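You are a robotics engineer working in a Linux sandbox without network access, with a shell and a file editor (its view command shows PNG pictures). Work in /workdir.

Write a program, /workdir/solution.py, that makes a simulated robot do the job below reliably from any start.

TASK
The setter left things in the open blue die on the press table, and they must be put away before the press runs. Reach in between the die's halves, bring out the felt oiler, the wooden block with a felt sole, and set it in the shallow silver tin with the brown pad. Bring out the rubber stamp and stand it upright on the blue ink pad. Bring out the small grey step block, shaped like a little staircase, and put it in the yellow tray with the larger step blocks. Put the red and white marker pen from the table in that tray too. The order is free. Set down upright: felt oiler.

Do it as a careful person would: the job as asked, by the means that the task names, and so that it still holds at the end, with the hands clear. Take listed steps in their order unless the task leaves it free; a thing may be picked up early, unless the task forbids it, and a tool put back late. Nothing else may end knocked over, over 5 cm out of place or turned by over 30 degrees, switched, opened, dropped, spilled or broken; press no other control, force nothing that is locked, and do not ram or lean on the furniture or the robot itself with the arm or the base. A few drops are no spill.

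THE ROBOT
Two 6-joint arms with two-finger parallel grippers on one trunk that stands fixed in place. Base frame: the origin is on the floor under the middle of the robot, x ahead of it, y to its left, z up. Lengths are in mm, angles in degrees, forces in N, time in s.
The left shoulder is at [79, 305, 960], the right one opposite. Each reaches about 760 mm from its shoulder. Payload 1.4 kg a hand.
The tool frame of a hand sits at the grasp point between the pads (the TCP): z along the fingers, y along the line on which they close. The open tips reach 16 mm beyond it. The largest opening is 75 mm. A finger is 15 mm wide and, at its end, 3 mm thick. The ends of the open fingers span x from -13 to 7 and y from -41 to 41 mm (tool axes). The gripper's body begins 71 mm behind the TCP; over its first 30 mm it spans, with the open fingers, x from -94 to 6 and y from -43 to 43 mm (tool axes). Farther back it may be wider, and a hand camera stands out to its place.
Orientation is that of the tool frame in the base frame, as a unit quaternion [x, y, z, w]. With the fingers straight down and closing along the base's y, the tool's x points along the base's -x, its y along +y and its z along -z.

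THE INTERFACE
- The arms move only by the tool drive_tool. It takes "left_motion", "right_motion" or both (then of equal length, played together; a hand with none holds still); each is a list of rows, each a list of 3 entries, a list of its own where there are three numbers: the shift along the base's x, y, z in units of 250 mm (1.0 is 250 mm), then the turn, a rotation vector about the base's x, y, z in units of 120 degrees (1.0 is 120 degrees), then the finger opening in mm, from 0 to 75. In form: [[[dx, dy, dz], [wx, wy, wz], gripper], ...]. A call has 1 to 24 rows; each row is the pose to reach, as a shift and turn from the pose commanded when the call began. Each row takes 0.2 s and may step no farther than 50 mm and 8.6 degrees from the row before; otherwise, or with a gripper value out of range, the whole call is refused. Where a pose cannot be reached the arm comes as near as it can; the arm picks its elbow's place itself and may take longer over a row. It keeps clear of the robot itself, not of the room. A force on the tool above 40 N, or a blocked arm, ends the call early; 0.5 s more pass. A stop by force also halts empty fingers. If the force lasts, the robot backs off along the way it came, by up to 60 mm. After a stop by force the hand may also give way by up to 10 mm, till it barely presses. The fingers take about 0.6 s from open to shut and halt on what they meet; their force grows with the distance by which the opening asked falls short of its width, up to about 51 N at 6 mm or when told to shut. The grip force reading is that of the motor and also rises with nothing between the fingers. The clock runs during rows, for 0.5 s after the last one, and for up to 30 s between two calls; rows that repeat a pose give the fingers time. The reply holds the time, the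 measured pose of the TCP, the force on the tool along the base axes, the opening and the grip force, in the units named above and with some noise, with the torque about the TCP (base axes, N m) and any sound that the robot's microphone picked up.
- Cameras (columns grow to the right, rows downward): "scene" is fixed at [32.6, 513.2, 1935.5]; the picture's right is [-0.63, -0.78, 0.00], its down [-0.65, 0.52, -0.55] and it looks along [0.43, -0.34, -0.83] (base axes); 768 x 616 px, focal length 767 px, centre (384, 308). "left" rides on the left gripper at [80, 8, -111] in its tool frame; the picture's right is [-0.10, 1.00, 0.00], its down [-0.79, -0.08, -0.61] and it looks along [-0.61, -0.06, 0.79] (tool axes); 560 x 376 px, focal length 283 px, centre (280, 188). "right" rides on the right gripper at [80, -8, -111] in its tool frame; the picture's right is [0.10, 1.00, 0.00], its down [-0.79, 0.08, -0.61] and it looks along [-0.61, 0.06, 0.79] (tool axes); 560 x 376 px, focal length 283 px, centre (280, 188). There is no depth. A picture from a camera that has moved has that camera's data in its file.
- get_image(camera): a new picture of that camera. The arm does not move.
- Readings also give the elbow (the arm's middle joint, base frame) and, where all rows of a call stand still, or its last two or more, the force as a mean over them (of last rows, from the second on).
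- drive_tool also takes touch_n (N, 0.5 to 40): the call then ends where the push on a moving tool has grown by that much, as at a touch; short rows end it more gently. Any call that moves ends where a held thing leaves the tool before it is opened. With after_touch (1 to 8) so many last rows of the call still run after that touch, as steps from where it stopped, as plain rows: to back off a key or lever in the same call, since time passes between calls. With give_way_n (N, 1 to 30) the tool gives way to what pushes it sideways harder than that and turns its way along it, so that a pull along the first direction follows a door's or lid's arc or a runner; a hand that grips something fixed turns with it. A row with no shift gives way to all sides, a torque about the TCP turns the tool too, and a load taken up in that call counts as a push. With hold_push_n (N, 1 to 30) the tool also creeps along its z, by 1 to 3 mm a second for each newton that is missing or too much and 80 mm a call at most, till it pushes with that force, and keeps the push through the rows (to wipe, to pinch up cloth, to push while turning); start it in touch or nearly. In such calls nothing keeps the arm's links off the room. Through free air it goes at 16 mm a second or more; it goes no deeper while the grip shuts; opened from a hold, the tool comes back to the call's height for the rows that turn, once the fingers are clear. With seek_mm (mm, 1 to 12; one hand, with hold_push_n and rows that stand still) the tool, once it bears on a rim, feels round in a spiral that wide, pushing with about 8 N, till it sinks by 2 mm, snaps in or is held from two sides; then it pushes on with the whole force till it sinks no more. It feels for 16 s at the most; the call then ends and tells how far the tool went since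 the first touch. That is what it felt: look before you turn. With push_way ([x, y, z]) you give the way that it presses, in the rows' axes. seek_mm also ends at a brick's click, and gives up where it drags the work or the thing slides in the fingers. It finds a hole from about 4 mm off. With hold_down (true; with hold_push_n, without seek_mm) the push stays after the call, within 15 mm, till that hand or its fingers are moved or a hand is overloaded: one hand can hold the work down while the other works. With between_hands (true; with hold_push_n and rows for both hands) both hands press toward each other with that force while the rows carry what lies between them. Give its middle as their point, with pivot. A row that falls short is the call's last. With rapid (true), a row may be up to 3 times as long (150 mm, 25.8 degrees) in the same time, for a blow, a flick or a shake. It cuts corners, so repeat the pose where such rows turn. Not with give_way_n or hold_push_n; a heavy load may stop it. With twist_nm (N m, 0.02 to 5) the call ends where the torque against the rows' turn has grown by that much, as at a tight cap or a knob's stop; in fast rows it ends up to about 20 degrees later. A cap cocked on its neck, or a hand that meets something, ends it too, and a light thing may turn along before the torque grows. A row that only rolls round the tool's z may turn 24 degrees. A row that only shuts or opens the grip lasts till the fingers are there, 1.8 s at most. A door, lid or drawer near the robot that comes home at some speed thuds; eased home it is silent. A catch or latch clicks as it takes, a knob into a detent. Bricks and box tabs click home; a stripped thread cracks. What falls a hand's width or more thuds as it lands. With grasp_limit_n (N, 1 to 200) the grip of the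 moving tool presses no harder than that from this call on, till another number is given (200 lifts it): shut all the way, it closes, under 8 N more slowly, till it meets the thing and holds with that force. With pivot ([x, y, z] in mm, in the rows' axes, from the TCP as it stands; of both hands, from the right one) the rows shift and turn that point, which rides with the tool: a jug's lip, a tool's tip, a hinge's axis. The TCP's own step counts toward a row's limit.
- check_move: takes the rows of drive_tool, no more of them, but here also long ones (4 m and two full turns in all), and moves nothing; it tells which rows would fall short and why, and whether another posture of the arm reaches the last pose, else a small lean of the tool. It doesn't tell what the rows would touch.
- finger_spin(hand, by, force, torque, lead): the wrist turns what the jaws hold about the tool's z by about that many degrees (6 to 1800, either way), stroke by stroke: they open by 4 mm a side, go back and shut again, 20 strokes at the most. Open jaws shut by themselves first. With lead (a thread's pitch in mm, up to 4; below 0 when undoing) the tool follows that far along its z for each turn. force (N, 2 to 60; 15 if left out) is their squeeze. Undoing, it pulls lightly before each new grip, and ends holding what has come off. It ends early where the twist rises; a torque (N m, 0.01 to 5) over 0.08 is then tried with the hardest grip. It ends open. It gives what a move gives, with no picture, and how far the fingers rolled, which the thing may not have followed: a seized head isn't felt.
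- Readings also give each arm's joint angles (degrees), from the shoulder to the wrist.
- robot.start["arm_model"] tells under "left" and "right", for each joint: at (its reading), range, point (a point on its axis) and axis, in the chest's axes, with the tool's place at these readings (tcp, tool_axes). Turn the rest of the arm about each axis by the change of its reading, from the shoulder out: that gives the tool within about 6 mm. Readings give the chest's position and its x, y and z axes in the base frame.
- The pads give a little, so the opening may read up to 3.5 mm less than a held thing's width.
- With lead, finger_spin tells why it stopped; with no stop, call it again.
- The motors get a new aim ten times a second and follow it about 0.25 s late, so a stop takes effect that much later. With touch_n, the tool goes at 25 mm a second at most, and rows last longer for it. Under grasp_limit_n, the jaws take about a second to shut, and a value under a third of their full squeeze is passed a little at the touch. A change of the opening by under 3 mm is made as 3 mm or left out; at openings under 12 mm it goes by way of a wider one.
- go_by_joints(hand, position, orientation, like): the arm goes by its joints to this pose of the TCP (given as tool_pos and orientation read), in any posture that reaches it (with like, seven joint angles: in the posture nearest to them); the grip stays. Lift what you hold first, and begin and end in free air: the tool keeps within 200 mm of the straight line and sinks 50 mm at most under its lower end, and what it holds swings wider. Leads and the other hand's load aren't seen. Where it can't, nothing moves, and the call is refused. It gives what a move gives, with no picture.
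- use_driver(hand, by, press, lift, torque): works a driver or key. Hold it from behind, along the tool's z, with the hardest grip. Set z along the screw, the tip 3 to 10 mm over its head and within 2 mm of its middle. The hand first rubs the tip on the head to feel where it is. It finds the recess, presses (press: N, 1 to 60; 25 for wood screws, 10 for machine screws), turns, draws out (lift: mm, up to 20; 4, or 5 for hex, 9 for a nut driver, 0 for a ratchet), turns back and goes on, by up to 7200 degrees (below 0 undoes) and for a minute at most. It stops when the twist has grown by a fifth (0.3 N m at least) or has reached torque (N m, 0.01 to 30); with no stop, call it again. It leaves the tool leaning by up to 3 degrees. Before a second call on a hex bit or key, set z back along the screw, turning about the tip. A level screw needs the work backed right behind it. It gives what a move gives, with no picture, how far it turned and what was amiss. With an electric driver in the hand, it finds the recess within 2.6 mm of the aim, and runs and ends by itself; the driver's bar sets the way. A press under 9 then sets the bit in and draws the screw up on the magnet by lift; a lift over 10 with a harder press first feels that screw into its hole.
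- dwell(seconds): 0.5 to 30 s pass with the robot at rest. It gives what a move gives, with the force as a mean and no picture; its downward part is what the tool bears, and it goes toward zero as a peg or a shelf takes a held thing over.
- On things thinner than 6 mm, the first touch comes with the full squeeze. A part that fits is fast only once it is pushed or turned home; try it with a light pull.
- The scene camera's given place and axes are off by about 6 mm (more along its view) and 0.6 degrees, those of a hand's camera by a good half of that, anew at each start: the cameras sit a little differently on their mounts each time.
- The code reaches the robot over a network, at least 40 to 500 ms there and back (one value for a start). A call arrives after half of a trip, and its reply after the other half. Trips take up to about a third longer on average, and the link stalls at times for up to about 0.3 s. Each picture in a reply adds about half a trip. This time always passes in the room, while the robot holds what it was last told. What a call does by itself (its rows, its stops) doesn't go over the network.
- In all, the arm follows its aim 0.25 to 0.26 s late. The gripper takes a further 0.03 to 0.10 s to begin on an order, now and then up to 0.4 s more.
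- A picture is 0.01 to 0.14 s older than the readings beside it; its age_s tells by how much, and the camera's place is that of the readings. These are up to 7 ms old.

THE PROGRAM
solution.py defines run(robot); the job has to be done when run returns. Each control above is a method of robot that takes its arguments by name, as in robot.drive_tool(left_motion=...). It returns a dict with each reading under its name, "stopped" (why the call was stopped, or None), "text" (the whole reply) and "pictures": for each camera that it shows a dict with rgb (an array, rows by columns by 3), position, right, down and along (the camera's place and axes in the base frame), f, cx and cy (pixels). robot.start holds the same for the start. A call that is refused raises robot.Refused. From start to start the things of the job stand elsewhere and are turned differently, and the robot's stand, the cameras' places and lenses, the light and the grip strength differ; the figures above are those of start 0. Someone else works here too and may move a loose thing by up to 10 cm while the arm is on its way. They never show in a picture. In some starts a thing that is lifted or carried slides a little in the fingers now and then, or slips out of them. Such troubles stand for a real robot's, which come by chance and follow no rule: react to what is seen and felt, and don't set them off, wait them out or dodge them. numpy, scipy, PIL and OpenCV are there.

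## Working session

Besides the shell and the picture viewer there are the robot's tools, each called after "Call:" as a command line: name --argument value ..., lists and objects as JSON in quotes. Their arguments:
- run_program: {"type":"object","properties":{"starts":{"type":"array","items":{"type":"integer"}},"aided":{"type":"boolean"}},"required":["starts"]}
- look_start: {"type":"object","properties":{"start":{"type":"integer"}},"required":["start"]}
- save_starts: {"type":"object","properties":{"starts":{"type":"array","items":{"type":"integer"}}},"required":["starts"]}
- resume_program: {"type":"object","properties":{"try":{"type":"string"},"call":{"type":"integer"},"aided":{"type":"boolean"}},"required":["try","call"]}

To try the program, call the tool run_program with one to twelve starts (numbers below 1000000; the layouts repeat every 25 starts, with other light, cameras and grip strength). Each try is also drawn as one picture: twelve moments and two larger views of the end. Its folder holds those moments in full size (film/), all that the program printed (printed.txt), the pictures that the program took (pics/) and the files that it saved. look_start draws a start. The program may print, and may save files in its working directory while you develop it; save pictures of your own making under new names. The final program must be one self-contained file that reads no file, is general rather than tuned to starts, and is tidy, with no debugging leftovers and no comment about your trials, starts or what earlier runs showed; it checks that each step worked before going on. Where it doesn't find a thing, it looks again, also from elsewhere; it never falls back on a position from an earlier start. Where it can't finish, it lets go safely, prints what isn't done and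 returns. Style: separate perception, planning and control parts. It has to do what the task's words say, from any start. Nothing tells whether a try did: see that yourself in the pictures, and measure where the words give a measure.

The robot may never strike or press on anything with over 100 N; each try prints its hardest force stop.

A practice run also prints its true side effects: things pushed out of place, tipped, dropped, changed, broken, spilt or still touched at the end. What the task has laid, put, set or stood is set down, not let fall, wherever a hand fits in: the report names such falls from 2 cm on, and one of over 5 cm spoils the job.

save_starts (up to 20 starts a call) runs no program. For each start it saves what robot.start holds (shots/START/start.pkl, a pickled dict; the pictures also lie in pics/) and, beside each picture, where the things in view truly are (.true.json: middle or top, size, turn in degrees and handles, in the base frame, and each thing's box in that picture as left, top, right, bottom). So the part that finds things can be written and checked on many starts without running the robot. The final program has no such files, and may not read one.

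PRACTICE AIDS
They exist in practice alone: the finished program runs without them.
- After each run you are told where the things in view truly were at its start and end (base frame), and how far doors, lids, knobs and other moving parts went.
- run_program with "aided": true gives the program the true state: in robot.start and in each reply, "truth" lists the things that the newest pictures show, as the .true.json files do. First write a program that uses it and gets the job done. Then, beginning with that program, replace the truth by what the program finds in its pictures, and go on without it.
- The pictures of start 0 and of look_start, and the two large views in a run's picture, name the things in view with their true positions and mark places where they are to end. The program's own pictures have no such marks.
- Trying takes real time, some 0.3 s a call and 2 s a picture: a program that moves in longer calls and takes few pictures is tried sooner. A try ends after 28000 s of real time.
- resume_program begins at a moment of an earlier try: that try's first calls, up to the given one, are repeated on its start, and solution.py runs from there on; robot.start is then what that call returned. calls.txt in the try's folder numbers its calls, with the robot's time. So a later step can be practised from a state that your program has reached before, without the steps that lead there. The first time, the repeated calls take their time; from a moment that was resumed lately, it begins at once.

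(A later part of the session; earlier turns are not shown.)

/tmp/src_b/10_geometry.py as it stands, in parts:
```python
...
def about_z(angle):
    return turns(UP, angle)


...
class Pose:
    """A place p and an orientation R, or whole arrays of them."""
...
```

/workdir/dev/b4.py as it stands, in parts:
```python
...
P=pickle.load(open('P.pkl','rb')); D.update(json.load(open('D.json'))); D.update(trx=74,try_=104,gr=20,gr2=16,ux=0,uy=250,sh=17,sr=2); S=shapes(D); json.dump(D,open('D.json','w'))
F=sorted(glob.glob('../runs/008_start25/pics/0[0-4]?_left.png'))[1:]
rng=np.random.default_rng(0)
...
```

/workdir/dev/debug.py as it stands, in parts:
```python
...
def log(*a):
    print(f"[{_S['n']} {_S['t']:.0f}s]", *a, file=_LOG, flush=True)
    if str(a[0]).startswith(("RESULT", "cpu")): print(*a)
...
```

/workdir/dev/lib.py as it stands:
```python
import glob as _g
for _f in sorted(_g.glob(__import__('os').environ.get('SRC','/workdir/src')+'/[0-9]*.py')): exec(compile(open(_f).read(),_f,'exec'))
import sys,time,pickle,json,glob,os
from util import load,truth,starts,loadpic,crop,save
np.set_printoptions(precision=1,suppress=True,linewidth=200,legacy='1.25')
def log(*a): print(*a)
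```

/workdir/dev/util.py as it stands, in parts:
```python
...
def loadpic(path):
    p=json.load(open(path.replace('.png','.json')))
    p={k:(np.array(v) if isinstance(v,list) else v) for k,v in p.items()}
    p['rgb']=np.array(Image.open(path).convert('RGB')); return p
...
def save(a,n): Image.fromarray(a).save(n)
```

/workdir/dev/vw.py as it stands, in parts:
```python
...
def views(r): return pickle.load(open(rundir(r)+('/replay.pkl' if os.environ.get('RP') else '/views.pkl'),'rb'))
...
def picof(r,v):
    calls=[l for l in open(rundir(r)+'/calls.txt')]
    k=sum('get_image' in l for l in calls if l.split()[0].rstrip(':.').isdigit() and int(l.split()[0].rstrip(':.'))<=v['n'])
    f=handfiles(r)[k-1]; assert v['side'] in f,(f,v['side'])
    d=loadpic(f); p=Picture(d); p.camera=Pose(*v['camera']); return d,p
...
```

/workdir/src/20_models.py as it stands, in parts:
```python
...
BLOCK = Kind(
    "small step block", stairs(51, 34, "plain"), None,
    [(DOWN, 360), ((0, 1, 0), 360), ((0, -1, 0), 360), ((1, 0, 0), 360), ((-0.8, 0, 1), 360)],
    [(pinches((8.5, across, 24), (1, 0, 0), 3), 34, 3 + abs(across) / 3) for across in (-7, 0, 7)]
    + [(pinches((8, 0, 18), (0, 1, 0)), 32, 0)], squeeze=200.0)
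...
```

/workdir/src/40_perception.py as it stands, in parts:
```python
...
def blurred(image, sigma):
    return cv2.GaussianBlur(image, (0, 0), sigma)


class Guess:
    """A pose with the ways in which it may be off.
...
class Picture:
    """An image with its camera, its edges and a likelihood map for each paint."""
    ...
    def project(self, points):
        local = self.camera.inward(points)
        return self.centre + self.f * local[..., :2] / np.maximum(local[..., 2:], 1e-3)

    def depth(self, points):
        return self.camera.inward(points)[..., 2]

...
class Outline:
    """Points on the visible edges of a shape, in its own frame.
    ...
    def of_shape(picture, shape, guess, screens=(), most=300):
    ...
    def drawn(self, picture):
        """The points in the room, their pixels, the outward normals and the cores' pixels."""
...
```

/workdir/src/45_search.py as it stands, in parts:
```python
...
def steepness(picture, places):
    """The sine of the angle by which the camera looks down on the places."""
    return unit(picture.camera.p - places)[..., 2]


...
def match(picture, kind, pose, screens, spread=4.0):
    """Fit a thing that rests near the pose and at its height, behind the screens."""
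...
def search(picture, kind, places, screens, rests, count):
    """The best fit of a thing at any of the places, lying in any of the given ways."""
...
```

View /workdir/dev/a.png

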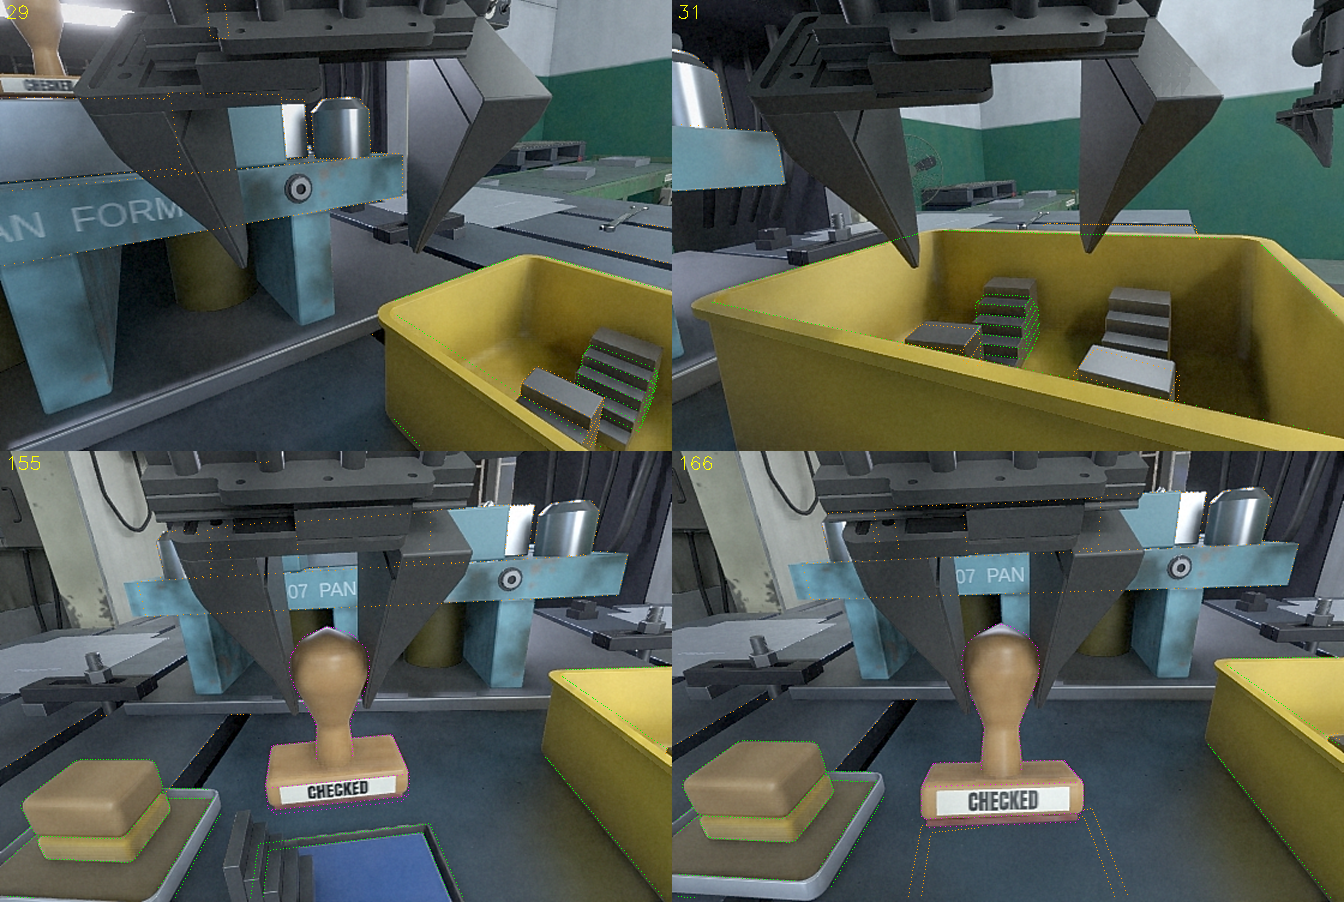

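```bash
cd /workdir/dev; awk -F'[][ ]' '($2>=11 && $2<=45)' ../runs/016_start8/log.txt | grep -v "settled\|register"| sed 's/err \[[^]]*\]//' | cut -c1-180; grep "large" ../runs/016_start*/log.txt | grep "\[8 " | awk '{print $1,$4,$5}' | sed 's/..\/runs\///;s/\/log.txt:\[8//' | tr '\n' ';'
```

```text
[11 55s]     d r 15 [ 337.6 -492.8 1099.8] 32 F [-3.1  1.8 -4.1] gap 75.0 
[12 59s]     d r 15 [ 544.1 -320.1 1209.7] 61 F [-1.6 -0.5 -0.2] gap 75.0 
[14 59s]   see felt oiler 0.95 1.0
[14 59s]   miss small step block 0.0 0.0
[14 59s]   see small step block 0.85 1.0
[14 59s]   view right True  [('oiler', [7.0, 2.0, 0.0]), ('block', [-1.0, -3.0, 0.0])]
[14 59s] PLAN small step block 0 right 23.8 [ 402.7 -417.9  920.8] [-4.7 37.4 62.3 -6.7 85.7 -0.2] [-25.7  23.6  86.7  64.8  95.   45.2]
[15 79s]     d r 6 [ 613.1 -336.8 1194.8] 69 F [2.  0.3 3.4] gap 70.0 
[16 79s]   see felt oiler 0.97 0.76
[16 79s]   see small step block 0.78 1.0
[16 79s]   view right True  [('oiler', [7.0, 3.0, 0.0]), ('block', [-2.0, -3.0, 0.0])]
[17 83s]     d r 12 [ 670.5 -345.  1161.8] 76 F [-6.5  0.2 -3.8] gap 70.0 
[18 83s]   see felt oiler 0.66 0.23
[18 83s]   see small step block 0.88 1.0
[18 83s]   view right True  [('block', [1.0, -3.0, 0.0])]
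[19 86s]     d r 6 [ 702.8 -342.5 1155.4] 82 F [-3.   0.1  0.4] gap 70.0 
[20 88s]     d r 4 [ 703.2 -342.  1149.9] 82 F [ 2.5 -0.1  2.5] gap 70.0 
[21 90s]     d r 6 [ 731.8 -343.1 1129.4] 86 F [-7.1  0.5 -2.2] gap 70.0 
[22 91s]     d r 4 [ 735.3 -341.7 1135. ] 87 F [-7.  -0.4 -1.9] gap 70.0 
[22 91s]   grip small step block tool [ 735.3 -341.7 1135. ] true (array([ 740., -330., 1127.]), -90.0, 0) force [-7.  -0.4 -1.9]
[23 93s]     d r 3 [ 735.9 -341.8 1135.8] 87 F [-5.8 -1.1 -0.2] gap 33.8 
[23 93s]   gap 33.8 34
[24 94s]     d r 6 [ 735.  -341.6 1136.8] 88 F [ 5.  -1.6  1.5] gap 33.8 held [ 1.2  2.  -0.5] z 1127.0 (-89.0, 1)
[25 96s]     d r 6 [ 731.1 -342.3 1138.5] 88 F [ 0.  -0.4 -1.8] gap 33.8 held [ 2.9  2.7 -0.4] z 1127.0 (-89.0, 0)
[26 98s]     d r 5 [ 731.  -341.1 1139. ] 88 F [ 3.7 -0.6 -2.3] gap 33.8 held [ 3.4  1.4 -0.3] z 1127.0 (-89.0, 0)
[27 100s]     d r 5 [ 730.8 -340.9 1152.6] 89 F [ 3.1  0.1 -2.2] gap 33.8 held [ 3.1  2.2 -0.3] z 1141.0 (-89.0, 2)
[28 102s]     d r 8 [ 674.2 -340.9 1173.3] 79 F [ 3.2  0.6 -3. ] gap 33.8 held [ 2.   4.4 -0.7] z 1162.0 (-89.0, 8)
[28 102s]   placing 10 10.4 [ 398.8 -417.1  920.8] 0 [-25.9  22.6  88.2  64.1  95.1  45.1]
[29 110s]     d r 20 [ 651.5 -343.3 1214.1] 83 F [ 1.2 -0.1 -1.1] gap 0.0 held [75.3  5.2 41.3] z 1126.0 (-52.0, 3)
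[29 110s]   ! stopped in row 4 (right hand): the held thing left the tool; the commanded pose is now the measured one None []
[29 110s] SETBACK the small step block slipped out of the fingers
[30 111s]     d r 3 [ 651.5 -343.  1214.1] 83 F [-2.7  1.  -3.1] gap 30.0 
[31 113s]     d r 3 [ 651.4 -344.  1214.1] 83 F [-2.7  0.  -3.5] gap 75.0 
[32 117s]     d r 15 [ 574.4 -344.7 1034.8] 36 F [-6.1  0.1 -3.7] gap 75.0 
[33 117s]   see yellow tray 1.0 0.09
[33 117s]   see felt oiler 1.02 0.33
[33 117s]   miss small step block 0.0 0.0
[33 117s]   see small step block 0.57 0.54
[33 117s]   view right True  [('oiler', [-3.0, -4.0, 0.0])]
[34 151s]     d r 15 [ 385.4 -548.2 1023.8] 21 F [ 3.9 -2.9  1.8] gap 75.0 
[35 154s]     d r 15 [ 106.8 -546.6 1012.7] 4 F [ 1.4 -3.3  1.5] gap 75.0 
[36 154s]   see yellow tray 0.98 1.0
[36 154s]   see ink pad 0.95 1.0
[36 154s]   see oil tin 0.97 1.0
[36 154s]   see marker pen 0.99 1.0
[36 154s]   see felt oiler 0.84 1.0
[36 154s]   miss small step block 0.0 0.0
[36 154s]   see small step block 0.59 1.0
[37 186s]     d r 24 [ 505.3 -373.4 1022.3] 25 F [-5.7  1.5 -2.8] gap 75.0 
[38 186s]   see yellow tray 0.9 0.34
[38 186s]   see ink pad 0.99 0.09
[38 186s]   see marker pen 1.02 0.42
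[38 186s]   see felt oiler 0.06 0.02
[38 186s]   miss small step block 0.0 0.0
[38 186s]   see small step block 0.52 0.96
[38 186s]   view right True  [('tray', [4.0, 1.0, 2.0]), ('pen', [-2.0, -1.0, 1.0])]
[39 219s]     d r 10 [ 510.2 -231.  1021.6] 25 F [-6.3 -1.1 -3.2] gap 75.0 
[40 219s]   see yellow tray 0.06 0.01
[40 219s]   see ink pad 0.97 0.1
[40 219s]   see oil tin 0.59 0.16
[40 219s]   see marker pen 0.97 1.0
[40 219s]   miss small step block 0.0 0.0
[40 219s]   see small step block 0.65 0.52
[40 219s]   view right True  [('pen', [-3.0, -3.0, 1.0]), ('block', [-70.0, -112.0, -209.0])]
[41 253s]     d r 12 [ 526.1 -383.  1061.1] 30 F [-4.1  0.  -2.9] gap 75.0 
[42 253s]   see yellow tray 0.98 0.31
[42 253s]   see small step block 0.69 0.36
[42 253s]   view right True  [('tray', [6.0, 4.0, 2.0]), ('block', [-68.0, -112.0, -209.0])]
[42 253s] SETBACK no grip brings the small step block to the yellow tray
[43 260s]     d r 7 [ 551.1 -378.4 1036.5] 35 F [-2.8 -0.3 -0.3] gap 75.0 
[44 260s]   see yellow tray 1.04 0.32
[44 260s]   miss small step block 0.0 0.0
[44 260s]   see small step block 0.58 0.79
[44 260s]   view right True  [('tray', [5.0, 3.0, 2.0])]
[45 296s]     d r 24 [ 105.  -547.4 1011.9] 6 F [ 0.8 -0.7  0.6] gap 75.0 
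016_start17 0.84 1.0;016_start17 0.83 1.0;016_start17 0.55 0.71;
```

```bash
cd /workdir/dev; grep -c "left the tool" ../runs/*/log.txt 2>/dev/null | grep -v ":0"; grep -h "left the tool" -B3 ../runs/00*/printed.txt ../runs/01[0-5]*/log.txt | cut -c1-160 | head -20; ls ../runs/016_start17/pics/*scene*png ../runs/016_start8/pics/*scene*png; python - <<'E'
from lib import *
ims=[]
for r,k in (('016_start17',1),('016_start8',1)):
    F=sorted(glob.glob(f'/workdir/runs/{r}/pics/*scene*.png'))[1:]
    a,b=[loadpic(f)['rgb'] for f in (F[0],F[k])]
    pa,pb=[Picture(loadpic(f)) for f in (F[0],F[k])]
    d=blurred(np.linalg.norm(pa.tones-pb.tones,axis=2),1.5); print(np.percentile(d,[50,90,99])*100)
    ims.append(np.hstack([b,np.repeat((d*600).clip(0,255).astype(np.uint8)[...,None],3,2)]))
save(np.vstack(ims),'a.png')
E
```

```text
../runs/011_start2/log.txt:1
../runs/012_start2/log.txt:2
../runs/016_start17/log.txt:1
../runs/016_start8/log.txt:1
[70 232s]   see rubber stamp 0.86 0.57
[70 232s]   view right True err [-0.1 -0.2  1.6 -0.3 -1.9  1.4  3.8 -5.4  4.4] [('stamp', [3.0, 4.0, 1.0])]
[70 232s] SETBACK there is no room to set the small step block down
[72 245s]   ! stopped in row 9 (right hand): the held thing left the tool; the commanded pose is now the measured one None [] [ 0.3  0.8 -0.4] 0.0
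--
[91 294s]     d l 23 [ 328.1  364.6 1001.5] 1 F [ 1.1  0.4 -1.4] gap 33.8 held [-3.7 -3.3  0.7] z 996.0 (-60.0, 90)
[92 299s]     d l 23 [330.7 381.3 992. ] 1 F [-0.5  0.8 -1.9] gap 33.8 held [-6.4  0.9  0. ] z 987.0 (-120.0, 90)
[93 304s]     d l 23 [366.2 381.6 981.9] 1 F [-0.3  0.4 -0.5] gap 0.0 held [-2.   1.  60.9] z 916.0 (-171.0, 90)
[93 304s]   ! stopped in row 19 (left hand): the held thing left the tool; the commanded pose is now the measured one None []
--
[148 483s]     d l 4 [363.6 377.9 988.3] 61 F [-2.9 -0.7 -5.2] gap 33.4 held [-1.  -4.2  1. ] z 973.0 (-60.0, 8)
[148 483s]   settled [-0.9  0.1 -0.8] [-0.1 -0.   0.2]
[149 485s]     d l 6 [374.7 379.7 970.1] 65 F [ 0.  -0.9  0.2] gap 0.0 held [33.3 -0.9 17.4] z 917.0 (-59.0, 0)
[149 485s]   ! stopped in row 6 (left hand): the held thing left the tool; the commanded pose is now the measured one None []
../runs/016_start17/pics/000_scene.png
../runs/016_start17/pics/009_scene.png
../runs/016_start17/pics/010_scene.png
../runs/016_start17/pics/094_scene.png
../runs/016_start17/pics/155_scene.png
../runs/016_start17/pics/197_scene.png
../runs/016_start17/pics/248_scene.png
../runs/016_start8/pics/000_scene.png
../runs/016_start8/pics/011_scene.png
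../runs/016_start8/pics/012_scene.png
../runs/016_start8/pics/046_scene.png
../runs/016_start8/pics/060_scene.png
../runs/016_start8/pics/126_scene.png
[ 3.4  6.7 12.4]
[ 4.1  8.3 18.2]
```

View /workdir/dev/a.png

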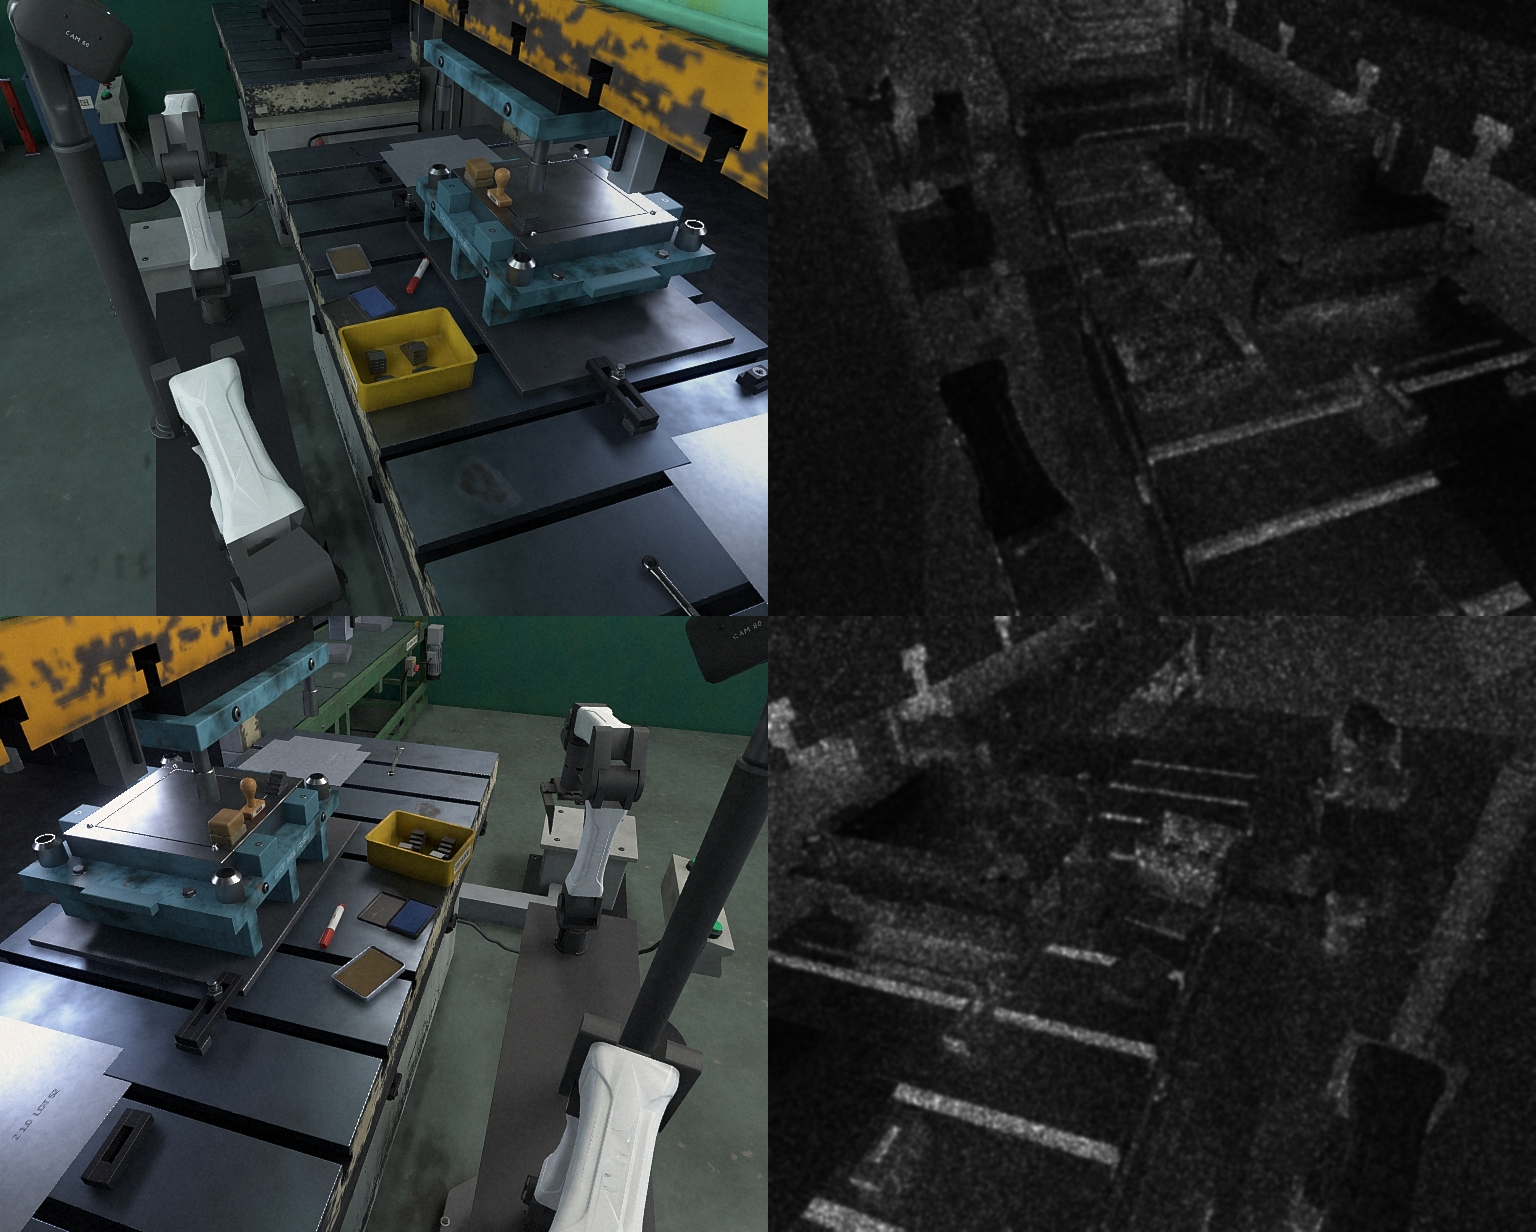

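```bash
cd /workdir/dev; cat > slides.py <<'E'
import re,glob,sys,numpy as np
for f in sorted(glob.glob('/workdir/runs/%s*/log.txt'%(sys.argv[1] if len(sys.argv)>1 else '01[2-9]'))):
    prev=None; what=''; out=[]
    for l in open(f):
        m=re.search(r'  grip (\w+ \w+( block)?) tool \[([^]]*)\]',l)
        if m: what=m[1].split()[-1]; prev=None; out.append(f'|{what}'+(f' z{float(m[3].split()[2]):.0f}' if what=='block' else ''))
        if re.search(r'  grip \d',l): prev=None
        m=re.match(r'\[(\d+) .* d \w (\d+) .*gap ([\d.]+) held \[([^]]*)\] z ([\d.]+) \((.*), (.*)\)',l)
        if m:
            h=np.array(m[4].split(),float)
            if prev is not None and np.linalg.norm(h-prev)>4.5 and int(m[2])<9 or prev is not None and np.linalg.norm(h-prev)>9: out.append(f'{m[1]}:r{m[2]}{(h-prev).round().astype(int).tolist()}'.replace(' ',''))
            prev=h
    print(f.split('/')[-2],' '.join(out))
E
python slides.py | cut -c1-420
```

```text
012_start2 |pen |block z1133 68:r17[7,7,5] |block z922 93:r23[4,0,61] |block z924 112:r23[7,-7,-3] 113:r23[13,4,3] 121:r7[1,5,0] 149:r6[34,3,16] |block z918 |block z918
012_start4 |pen 30:r20[-4,-9,1] |block z1133 |oiler 107:r8[-1,-4,2] |oiler
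013_start0 |pen |block z1133 |oiler |oiler |stamp |stamp
013_start7 |pen |block z1132 |oiler |oiler |stamp |stamp
014_start11 
014_start15 
014_start18 
014_start2 
015_start11 |pen 32:r22[6,7,-3] |block z1134 |block z924
015_start15 |pen |block z1135 |oiler |oiler |stamp |stamp
015_start18 |pen |pen |block z1136 |oiler |oiler |stamp |stamp
015_start2 |pen |block z1133 |oiler 95:r7[15,1,4] |oiler |stamp |stamp
016_start17 |block z1133 23:r8[3,-4,0] 25:r20[282,153,-177] |pen 46:r21[-2,-8,4] |oiler 72:r18[2,-9,3] |oiler |stamp |stamp 186:r21[5,8,2] 199:r21[3,9,-4] 200:r21[5,8,3] 208:r20[5,9,0] 212:r16[-5,-9,4] 231:r21[6,10,0]
016_start20 |block z1135 |pen |oiler |oiler 112:r8[-4,2,1] |stamp |stamp
016_start21 |block z1135 |pen |oiler |oiler |stamp |stamp
016_start3 |block z1132 |pen |oiler |oiler 139:r18[-4,10,-1] 140:r18[5,9,-1] |stamp |stamp
016_start36 |block z1135 |pen |oiler |oiler |stamp |stamp
016_start8 |block z1135 29:r20[73,1,42] |pen |oiler |oiler |stamp
```

```bash
cd /workdir/dev; ls ../runs/015_start11/pics/*scene*png ../runs/012_start2/pics/*scene*png | xargs -n1 basename | tr '\n' ' '; python - <<'E'
from lib import *
ims=[]
for r,k in (('016_start17',2),('016_start8',2),('015_start11',3),('012_start2',-1)):
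    F=sorted(glob.glob(f'/workdir/runs/{r}/pics/*scene*.png'))[1:]
    a,b=[loadpic(f)['rgb'].astype(np.float32) for f in (F[1],F[k])]
    la,lb=[np.log(blurred(x,1.2)+20) for x in (a,b)]
    d=lb-la; d-=np.median(d,axis=(0,1)); d=blurred(np.linalg.norm(d,axis=2),2); print(np.percentile(d,[50,90,99])*100)
    ims.append(np.hstack([((b/255)**.7*255).astype(np.uint8),np.repeat((d*800).clip(0,255).astype(np.uint8)[...,None],3,2)])[110:470])
save(np.vstack(ims),'a.png')
E
```

```text
000_scene.png 011_scene.png 012_scene.png 092_scene.png 144_scene.png 158_scene.png 175_scene.png 201_scene.png 000_scene.png 011_scene.png 012_scene.png 113_scene.png 137_scene.png 154_scene.png 180_scene.png [ 2.3  5.5 86.1]
[ 2.5  5.1 17.3]
[  2.8  20.3 127.1]
[  2.   28.2 196.1]
```

View /workdir/dev/a.png

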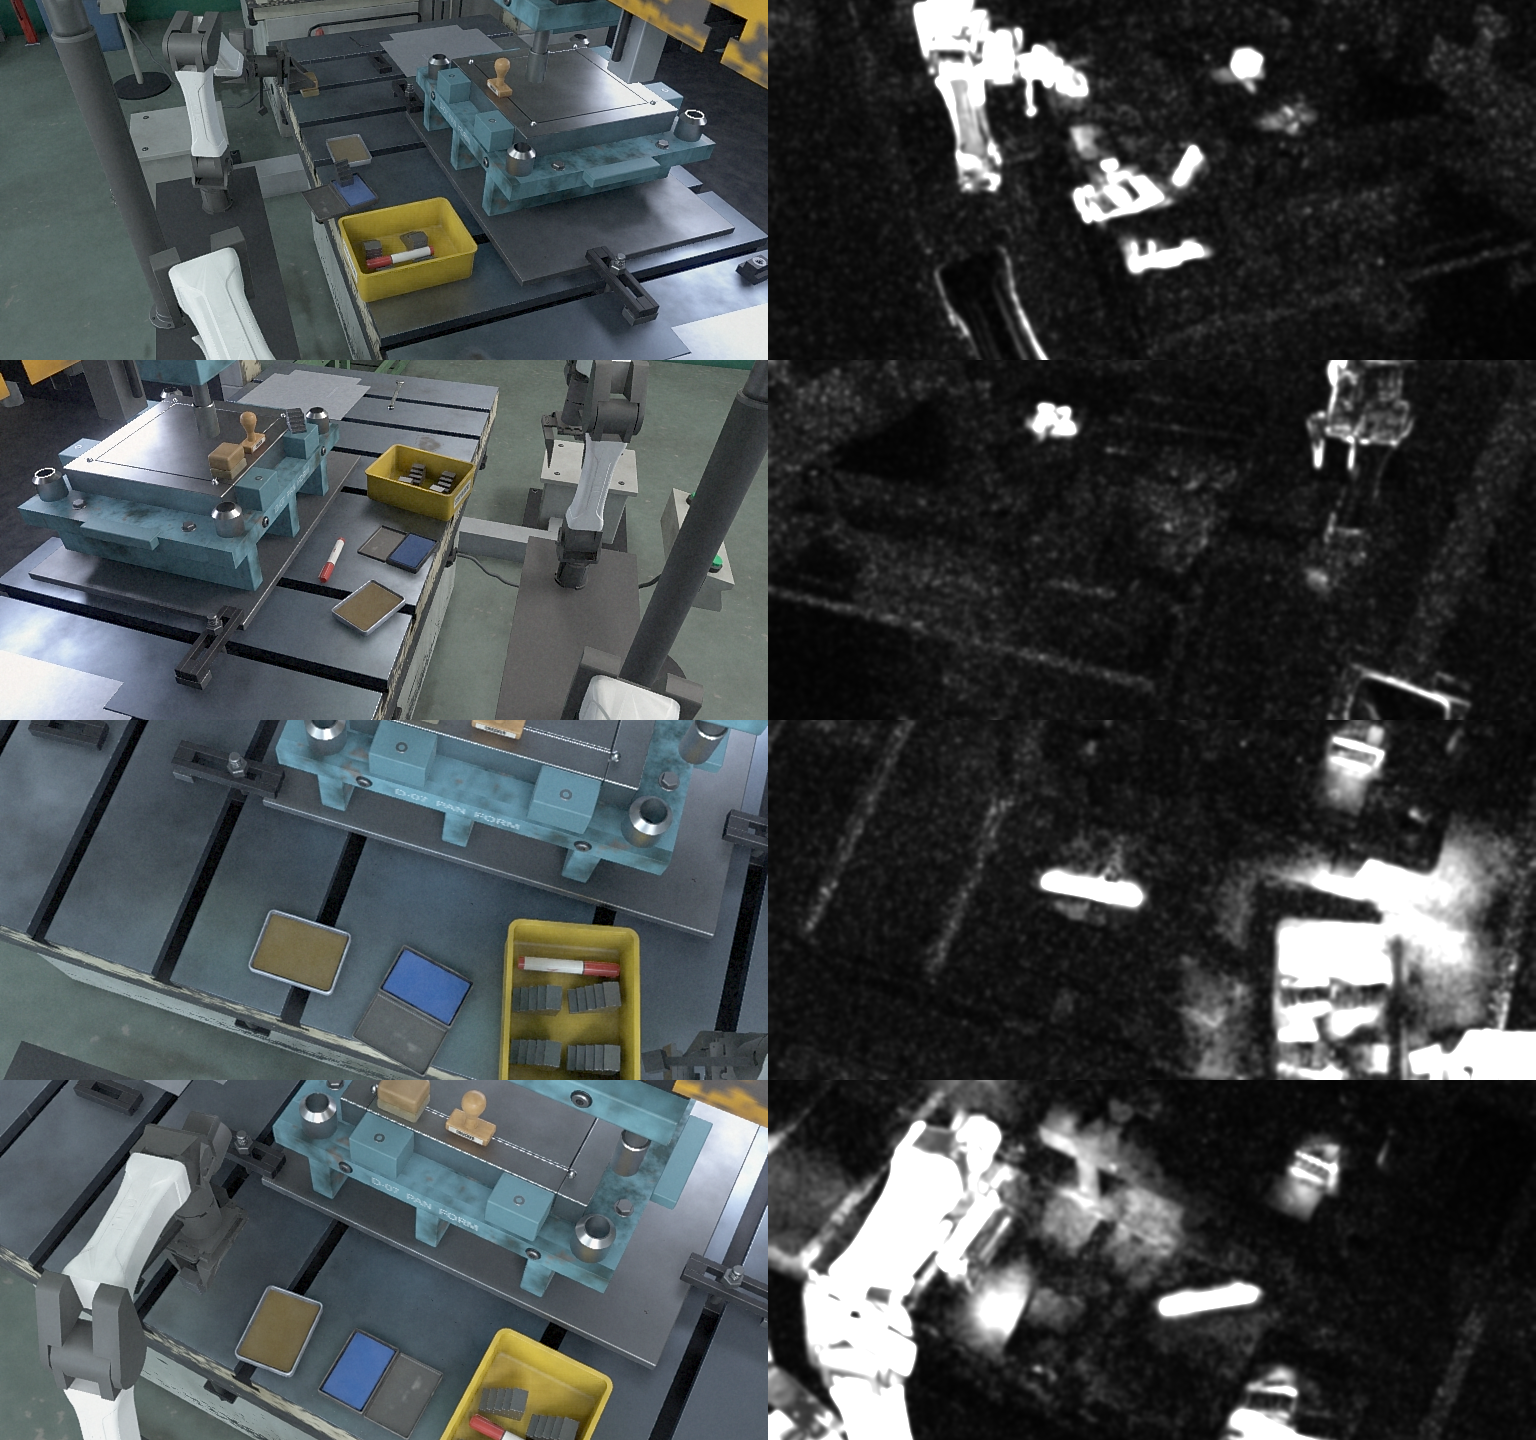

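```bash
cd /workdir/runs/016_start17; ls | head -20; sed -n '1,3p;17,27p' calls.txt | cut -c1-260
```

```text
calls.txt
film
film.png
log.txt
pics
printed.txt
solution.py
views.pkl
1 1.7 s dwell
2 1.8 s get_image
3 7.6 s drive_tool
17 80.1 s drive_tool
18 81.8 s drive_tool
19 83.7 s drive_tool
20 85.5 s drive_tool
21 87.2 s drive_tool
22 88.9 s drive_tool
23 91.2 s drive_tool
24 92.9 s drive_tool
25 99.5 s drive_tool
26 100.9 s drive_tool
27 102.6 s drive_tool
```

```bash
cd /workdir/runs; awk -F'[][ ]' '($2>=92 && $2<=99)' 015_start2/log.txt | grep " d \|grip" | cut -c1-150; echo; awk -F'[][ ]' '($2>=60 && $2<=70)||($2>=108 && $2<=123)||($2>=145 && $2<=149)' 012_start2/log.txt | grep "held\|grip" | cut -c1-150; grep -h "held" 016_start{20,21,36,3}/log.txt | awk -F'[][ ]' '$2<33' | cut -c1-150 | awk 'NR<16'
```

```text
[92 227s]     d l 3 [ 688.1  232.7 1144.7] 83 F [-4.8  0.2  0.5] gap 59.1 
[93 228s]     d l 6 [ 687.6  232.9 1148. ] 84 F [ 4.3 -0.3  0.1] gap 59.1 held [ 0.9 -1.9 -4.6] z 1136.0 (-90.0, 1)
[94 230s]     d l 5 [ 682.4  231.9 1165.3] 86 F [ 6.  -1.2  0.2] gap 59.1 held [ 1.1 -0.9 -3.8] z 1153.0 (-90.0, 3)
[95 232s]     d l 7 [ 629.2  233.6 1185. ] 79 F [ 4.6 -0.7  2.4] gap 59.1 held [16.4  0.2 -0. ] z 1157.0 (-90.0, 4)
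[96 238s]     d l 19 [ 466.1  445.2 1164.6] 92 F [4.  0.3 0.4] gap 59.1 held [14.6 -1.  -2.2] z 1139.0 (-78.0, 18)
[97 242s]     d l 19 [341.2 550.8 998.1] 83 F [ 0.  -1.1  1.1] gap 59.1 held [15.7 -1.6 -1.3] z 971.0 (-89.0, 10)
[98 242s]   grip 0.79 0.99 2 [12.6 -0.1  5.9] [ 0.  -9.1 -0. ]

[61 192s]     d l 6 [ 682.8   15.  1135.7] 88 F [-8.3  5.1 -3.3] gap 33.8 held [ 1.6 -4.   0.8] z 1128.0 (-93.0, 2)
[62 194s]     d l 5 [ 683.6   15.8 1135.9] 87 F [-3.6  1.9 -2.2] gap 33.8 held [ 1.6 -4.9  1.2] z 1128.0 (-93.0, 3)
[63 195s]     d l 5 [ 684.5   15.4 1143.7] 89 F [-2.2  1.4 -3.2] gap 33.8 held [ 2.5 -4.4  1.1] z 1135.0 (-93.0, 2)
[64 197s]     d l 4 [ 684.8   14.3 1144.8] 89 F [ 4.9 -3.  -1. ] gap 33.8 held [ 2.7 -4.1  1.7] z 1136.0 (-94.0, 1)
[65 198s]     d l 4 [ 684.7   12.8 1148.2] 90 F [ 5.1 -4.  -1.8] gap 33.8 held [ 4.2 -3.6  1.6] z 1138.0 (-94.0, 0)
[66 201s]     d l 8 [ 621.3   23.2 1167.9] 81 F [ 3.8 -1.2 -2.6] gap 33.8 held [ 2.7 -2.3  1.4] z 1158.0 (-93.0, 9)
[67 212s]     d l 17 [ 525.6  247.6 1168. ] 68 F [ 4.8 -1.3 -0.7] gap 33.8 held [ 5.2 -2.8 -3.6] z 1155.0 (-63.0, 29)
[68 216s]     d l 17 [ 409.9  384.8 1088.7] 40 F [-2.5 -0.9 -6.2] gap 25.1 held [12.5  4.6  1. ] z 1068.0 (-22.0, 55)
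[69 220s]     d l 17 [ 361.8  381.3 1015.9] 7 F [-2.5  0.4 -3.7] gap 25.1 held [12.1  5.   4.8] z 1002.0 (6.0, 83)
[70 222s]     d l 6 [370.8 378.2 981.3] 0 F [-0.5 -0.5 -3. ] gap 25.1 held [12.1  3.6  4.9] z 969.0 (4.0, 89)
[108 377s]     d l 6 [358.6 380.7 930.7] 21 F [-0.3 -1.2 -4.5] gap 42.1 held [-3.3  1.4 -0.3] z 923.0 (-171.0, 90)
[109 378s]     d l 5 [362.3 379.2 939.1] 21 F [-0.8  0.  -4.6] gap 42.1 held [-1.7  0.8 -0.1] z 932.0 (-171.0, 89)
[110 380s]     d l 8 [ 367.9  360.  1005.2] 21 F [-1.4  0.7 -4.4] gap 42.1 held [-1.3 -0.9  0.2] z 998.0 (-171.0, 90)
[111 393s]     d l 23 [ 516.5  120.6 1136. ] 50 F [-0.5  1.5 -3.4] gap 42.1 held [-1.3 -8.8 -0.1] z 1131.0 (-165.0, 71)
[112 398s]     d l 23 [ 405.1 -167.6 1230.9] 78 F [-1.4  5.3 -6.2] gap 42.1 held [  5.8 -16.1  -2.9] z 1220.0 (-129.0, 33)
[113 403s]     d l 23 [ 335.  -322.7  968.3] 63 F [-0.8 -1.6 -1.1] gap 41.9 held [ 18.4 -11.7   0.2] z 947.0 (-135.0, 3)
[114 405s]     d l 6 [ 342.1 -335.   962.7] 67 F [ 0.  -1.1 -2. ] gap 41.9 held [ 19.9 -12.1   0.4] z 940.0 (-136.0, 2)
[115 406s]     d l 4 [ 342.5 -335.2  964.7] 68 F [ 0.7 -3.3 -2.6] gap 41.9 held [ 20.9 -12.4   0.3] z 941.0 (-136.0, 2)
[116 406s]   grip 0.75 1.0 9 [ 4.2 -3.6 -1.3] [-1.1 -3.3 -0.4]
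[118 413s]     d l 5 [ 346.3 -336.2 1002.4] 68 F [-0.5  0.4 -2.8] gap 41.9 held [14.9 -7.5  2.9] z 980.0 (-137.0, 2)
[119 415s]     d l 5 [ 345.7 -333.2  972.6] 65 F [-1.6  2.3 -3.8] gap 41.9 held [15.4 -8.3  2.4] z 950.0 (-137.0, 1)
[120 416s]     d l 4 [ 346.5 -335.   981.9] 65 F [-4.1  8.8 -3.9] gap 41.9 held [15.6 -8.1  2.6] z 959.0 (-137.0, 0)
[121 418s]     d l 7 [ 346.9 -338.9  942. ] 67 F [ 1.5 -6.8 -1.2] gap 33.6 held [16.6 -3.2  3. ] z 918.0 (-137.0, 1)
[122 420s]     d l 4 [ 346.9 -339.   942.6] 67 F [ 1.4 -4.3 -0.3] gap 33.6 held [17.4 -2.4  2.5] z 918.0 (-137.0, 1)
[123 421s]     d l 4 [ 346.9 -338.3  942. ] 67 F [ 2.6 -7.2 -1.6] gap 33.6 held [16.7 -3.   2.7] z 918.0 (-137.0, 1)
[145 476s]   grip 0.8 1.0 1 [ 5.9 -0.1  3.5] [ 0.2 -3.  -0.7]
[147 482s]     d l 5 [360.4 377.7 983.6] 62 F [-2.6 -2.  -5.7] gap 33.4 held [-1.7 -4.   0.9] z 969.0 (-60.0, 8)
[148 483s]     d l 4 [363.6 377.9 988.3] 61 F [-2.9 -0.7 -5.2] gap 33.4 held [-1.  -4.2  1. ] z 973.0 (-60.0, 8)
[149 485s]     d l 6 [374.7 379.7 970.1] 65 F [ 0.  -0.9  0.2] gap 0.0 held [33.3 -0.9 17.4] z 917.0 (-59.0, 0)
[149 485s]   ! stopped in row 6 (left hand): the held thing left the tool; the commanded pose is now the measured one None []
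[25 106s]     d l 6 [ 735.7  165.6 1135.9] 88 F [ 8.2 -1.8  1.7] gap 33.6 held [ 1.2 -3.2 -1.4] z 1127.0 (-90.0, 1)
[26 108s]     d l 6 [ 733.   166.1 1136.3] 88 F [ 7.  -2.4 -0.4] gap 33.6 held [ 1.6 -2.8 -1.6] z 1127.0 (-90.0, 1)
[27 110s]     d l 5 [ 730.9  166.7 1138.3] 87 F [ 6.1 -1.6 -2.2] gap 33.6 held [ 2.6 -1.5 -1.3] z 1128.0 (-90.0, 1)
[28 112s]     d l 5 [ 731.4  166.3 1147.7] 89 F [ 0.3  0.1 -3.7] gap 33.6 held [ 3.1 -1.  -1. ] z 1137.0 (-90.0, 1)
[29 114s]     d l 8 [ 676.4  168.4 1171.2] 79 F [ 2.6 -0.2 -3.7] gap 33.6 held [ 1.9 -1.  -1.3] z 1161.0 (-89.0, 9)
[30 122s]     d l 17 [ 479.   161.9 1134.7] 48 F [-1.5  0.3 -5.7] gap 33.6 held [ 1.3 -2.1 -3.3] z 1126.0 (-91.0, 39)
[31 127s]     d l 17 [ 442.3   84.4 1065.3] 22 F [-4.1  2.7 -6.7] gap 33.6 held [-0.3  1.9 -2.3] z 1059.0 (-116.0, 65)
[32 129s]     d l 7 [ 451.3   78.9 1024.5] 18 F [ 1.6  0.  -1.2] gap 33.6 held [-0.6  1.1 -2.5] z 1019.0 (-119.0, 69)
[24 90s]     d r 6 [ 681.5 -187.7 1135.7] 88 F [7.2 1.4 0.9] gap 33.9 held [ 0.6 -0.8  1.5] z 1127.0 (-90.0, 1)
[25 91s]     d r 6 [ 678.  -187.8 1136.7] 87 F [ 5.4  1.8 -0.6] gap 33.9 held [ 1.4 -2.6  1.2] z 1127.0 (-90.0, 1)
[26 93s]     d r 5 [ 676.2 -188.  1139.8] 87 F [ 1.3  0.2 -4. ] gap 33.9 held [ 1.5 -3.3  1. ] z 1130.0 (-90.0, 1)
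[27 95s]     d r 5 [ 675.5 -188.4 1151.9] 89 F [ 1.2  0.3 -4.7] gap 33.9 held [ 1.9 -3.   1.3] z 1142.0 (-90.0, 2)
[28 97s]     d r 8 [ 619.2 -187.7 1171.2] 79 F [ 0.1 -0.7 -5.1] gap 33.6 held [-0.5 -2.7  2.1] z 1162.0 (-91.0, 9)
[29 105s]     d r 22 [ 403.9 -343.3 1151.1] 52 F [ 0.7  1.3 -1.9] gap 33.6 held [-3.6 -0.7 -2.5] z 1141.0 (-71.0, 51)
[30 109s]     d r 22 [ 358.5 -332.3 1073.7] 14 F [ 1.   0.  -1.8] gap 33.6 held [-3.5 -4.8 -3.8] z 1068.0 (-34.0, 73)
```

```bash
cd /workdir/runs; grep -B14 -A8 "SETBACK" 016_start36/log.txt | grep -v "  see \|register\|settled" | sed 's/err \[[^]]*\]//' | cut -c1-170; echo; awk -F'[][ ]' '($2>=8 && $2<=48)' 016_start3/log.txt | grep "block\|SETB" | sed 's/err \[[^]]*\]//'| cut -c1-150
```

```text
[24 90s]     d r 4 [ 655.7 -195.9 1145.9] 81 F [4.4 1.1 1.4] gap 70.1 
[25 91s]     d r 4 [ 654.9 -196.  1147.5] 81 F [4.  0.9 0.4] gap 70.1 
[26 93s]     d r 6 [ 680.7 -193.1 1142.9] 87 F [-3.9 -0.8 -0.7] gap 70.1 
[27 94s]     d r 4 [ 685.6 -192.3 1134.7] 87 F [-5.  -0.6  0.2] gap 70.1 
[27 94s]   grip small step block tool [ 685.6 -192.3 1134.7] true (array([ 690., -180., 1127.]), -90.0, 0) force [-5.  -0.6  0.2]
[28 96s]     d r 3 [ 685.8 -193.2 1134.7] 87 F [-5.4 -0.6  0. ] gap 33.8 
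[28 96s]   gap 33.8 34
[29 98s]     d r 6 [ 685.5 -192.3 1136.7] 88 F [ 6.3  1.1 -0.1] gap 33.8 held [ 2.1  4.4 -2.4] z 1127.0 (-86.0, 1)
[30 100s]     d r 6 [ 681.1 -194.5 1137. ] 87 F [6.7 2.5 0.4] gap 33.8 held [ 2.4  5.6 -2.7] z 1127.0 (-86.0, 0)
[31 101s]     d r 5 [ 680.5 -193.6 1138.1] 87 F [ 3.4  0.3 -2.9] gap 33.8 held [ 2.4  4.8 -2.2] z 1128.0 (-86.0, 0)
[32 103s]     d r 5 [ 678.6 -192.8 1134.8] 86 F [-1.6 -0.1 -0.8] gap 33.8 held [-0.   4.  -2.3] z 1127.0 (-86.0, 0)
[32 103s]   ! stopped in row 5 (right hand): the arm was blocked; the commanded pose is now the measured one None []
[32 103s] SETBACK the right arm was stopped (stopped in row 5 (right hand): the arm was blocked; the commanded pose is now the measured one)
[33 106s]     d r 8 [ 621.8 -199.1 1141. ] 74 F [ 1.7 -0.9 -4.6] gap 33.8 held [ 3.2  2.6 -1.9] z 1129.0 (-86.0, 13)
[33 106s]   placing 10 16.7 [ 391.2 -241.3  920.8] 0 [ 7.6 19.9 91.8 61.3 91.3  8.6]
[34 113s]     d r 18 [ 480.6 -247.4 1133.8] 53 F [-1.5  0.7 -2.4] gap 33.8 held [6.  2.7 0.6] z 1119.0 (-83.0, 34)
[35 117s]     d r 18 [ 410.2 -250.2 1052.5] 11 F [-4.5 -0.6 -6.1] gap 33.8 held [2.7 0.4 3.5] z 1039.0 (-92.0, 75)
[36 119s]     d r 6 [ 415.  -250.  1023.7] 8 F [-0.1  0.4 -2. ] gap 33.8 held [2.7 1.5 4.2] z 1010.0 (-92.0, 78)
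[37 119s]   grip 0.79 0.99 1 [-1.4  0.2  1.6] [ 0.7  0.6 -0.2]

[15 64s]   miss small step block 0.0 0.0
[15 64s]   see small step block 0.65 1.0
[15 64s]   view left True  [('oiler', [6.0, 2.0, 0.0]), ('block', [6.0, -3.0, 0.0])]
[17 80s]   see small step block 0.72 1.0
[17 80s]   view left True  [('oiler', [9.0, 5.0, 0.0]), ('block', [9.0, -1.0, 0.0])]
[17 80s] PLAN small step block 0 left 53.3 [375.7 -94.9 917.3] [ 31.4  49.1  45.1  -4.2 120.7  -0. ] [ 57.5  39.8  65.2  50.4 122.6  49.5]
[19 85s]   miss small step block 0.62 1.0
[19 85s]   see small step block 0.6 1.0
[19 85s] SETBACK the small step block is not where it was
[22 100s]   miss small step block 0.0 0.0
[22 100s]   see small step block 0.71 1.0
[22 100s]   view left True  [('oiler', [7.0, 3.0, 0.0]), ('block', [5.0, -3.0, 0.0])]
[25 114s]   miss small step block 0.61 1.0
[25 114s]   see small step block 0.56 1.0
[28 138s]   miss small step block 0.0 0.0
[28 138s]   see small step block 0.46 0.89
[32 157s]   miss small step block 0.0 0.0
[32 157s]   see small step block 0.67 1.0
[32 157s]   view left True  [('oiler', [7.0, 2.0, 0.0]), ('block', [6.0, -3.0, 0.0])]
[34 190s]   see small step block 0.74 1.0
[34 190s]   view left True  [('oiler', [6.0, 5.0, 0.0]), ('block', [7.0, -1.0, 0.0])]
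[34 190s] PLAN small step block 0 left 50.5 [373.4 -84.5 917.3] [ 31.6  49.9  44.2  -4.1 120.9  -0. ] [ 57.   38.   68.7  48.1 122.2  48.5]
[36 196s]   miss small step block 0.6 1.0
[36 196s]   see small step block 0.58 1.0
[36 196s] SETBACK the small step block is not where it was
[39 229s]   miss small step block 0.0 0.0
[39 229s]   see small step block 0.7 1.0
[39 229s]   view left True  [('oiler', [7.0, 2.0, 0.0]), ('block', [5.0, -3.0, 0.0])]
[41 261s]   see small step block 0.7 1.0
[41 261s]   view left True  [('oiler', [4.0, 4.0, 0.0]), ('block', [3.0, -0.0, 0.0])]
[41 261s] PLAN small step block 0 right 41.2 [370.2 -88.8 920.8] [ 34.3  56.6  30.4   3.  124.9  -0. ] [31.4 27.9 79.8 62.8 93.  17.2]
[46 285s]   see small step block 0.8 1.0
[46 285s]   view right True  [('oiler', [1.0, 4.0, 0.0]), ('block', [-1.0, -1.0, 0.0])]
[48 289s]   see small step block 0.64 0.86
[48 289s]   view right True  [('oiler', [-2.0, 2.0, 0.0]), ('block', [-2.0, -0.0, 0.0])]
```

```bash
cd /workdir/dev; export OMP_NUM_THREADS=1; python - <<'E'
from vw import *
r='16:3'; V={v['n']:v for v in views(r)}; ims=[]
for n in (15,17,19,36,46,48):
    v=V[n]; d,p=picof(r,v); P=[b for b in v['bodies'] if b[0]=='press'][0][1]; c=P+(90,-110,227); k=4
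    col=[]
    for ov in (0,1):
        a=cv2.resize(d['rgb'],None,fx=k,fy=k,interpolation=cv2.INTER_CUBIC)
        if ov:
            o=Outline.of_shape(p,BLOCK,Guess(Pose(c-(0,0,17),about_z(-90))),most=3000)
            for u in o.drawn(p)[1]: cv2.circle(a,tuple(((u+.5)*k).astype(int)),1,(0,255,0),-1)
        u=(p.project(c)*k).astype(int); col.append(np.pad(a,((400,400),(400,400),(0,0)))[u[1]+270:u[1]+530,u[0]+270:u[0]+530][::-1,::-1])
    ims.append(np.vstack(col)); print(n,p.depth(c).round(),steepness(p,c-(0,0,17)).round(2),p.grain)
save(np.hstack(ims),'a.png')
E
```

```text
15 322.0 0.25 0.06817942
17 314.0 0.24 0.06390657
19 233.0 0.12 0.06675649
36 234.0 0.12 0.072961465
46 240.0 -0.04 0.071463466
48 185.0 -0.05 0.07798089
```

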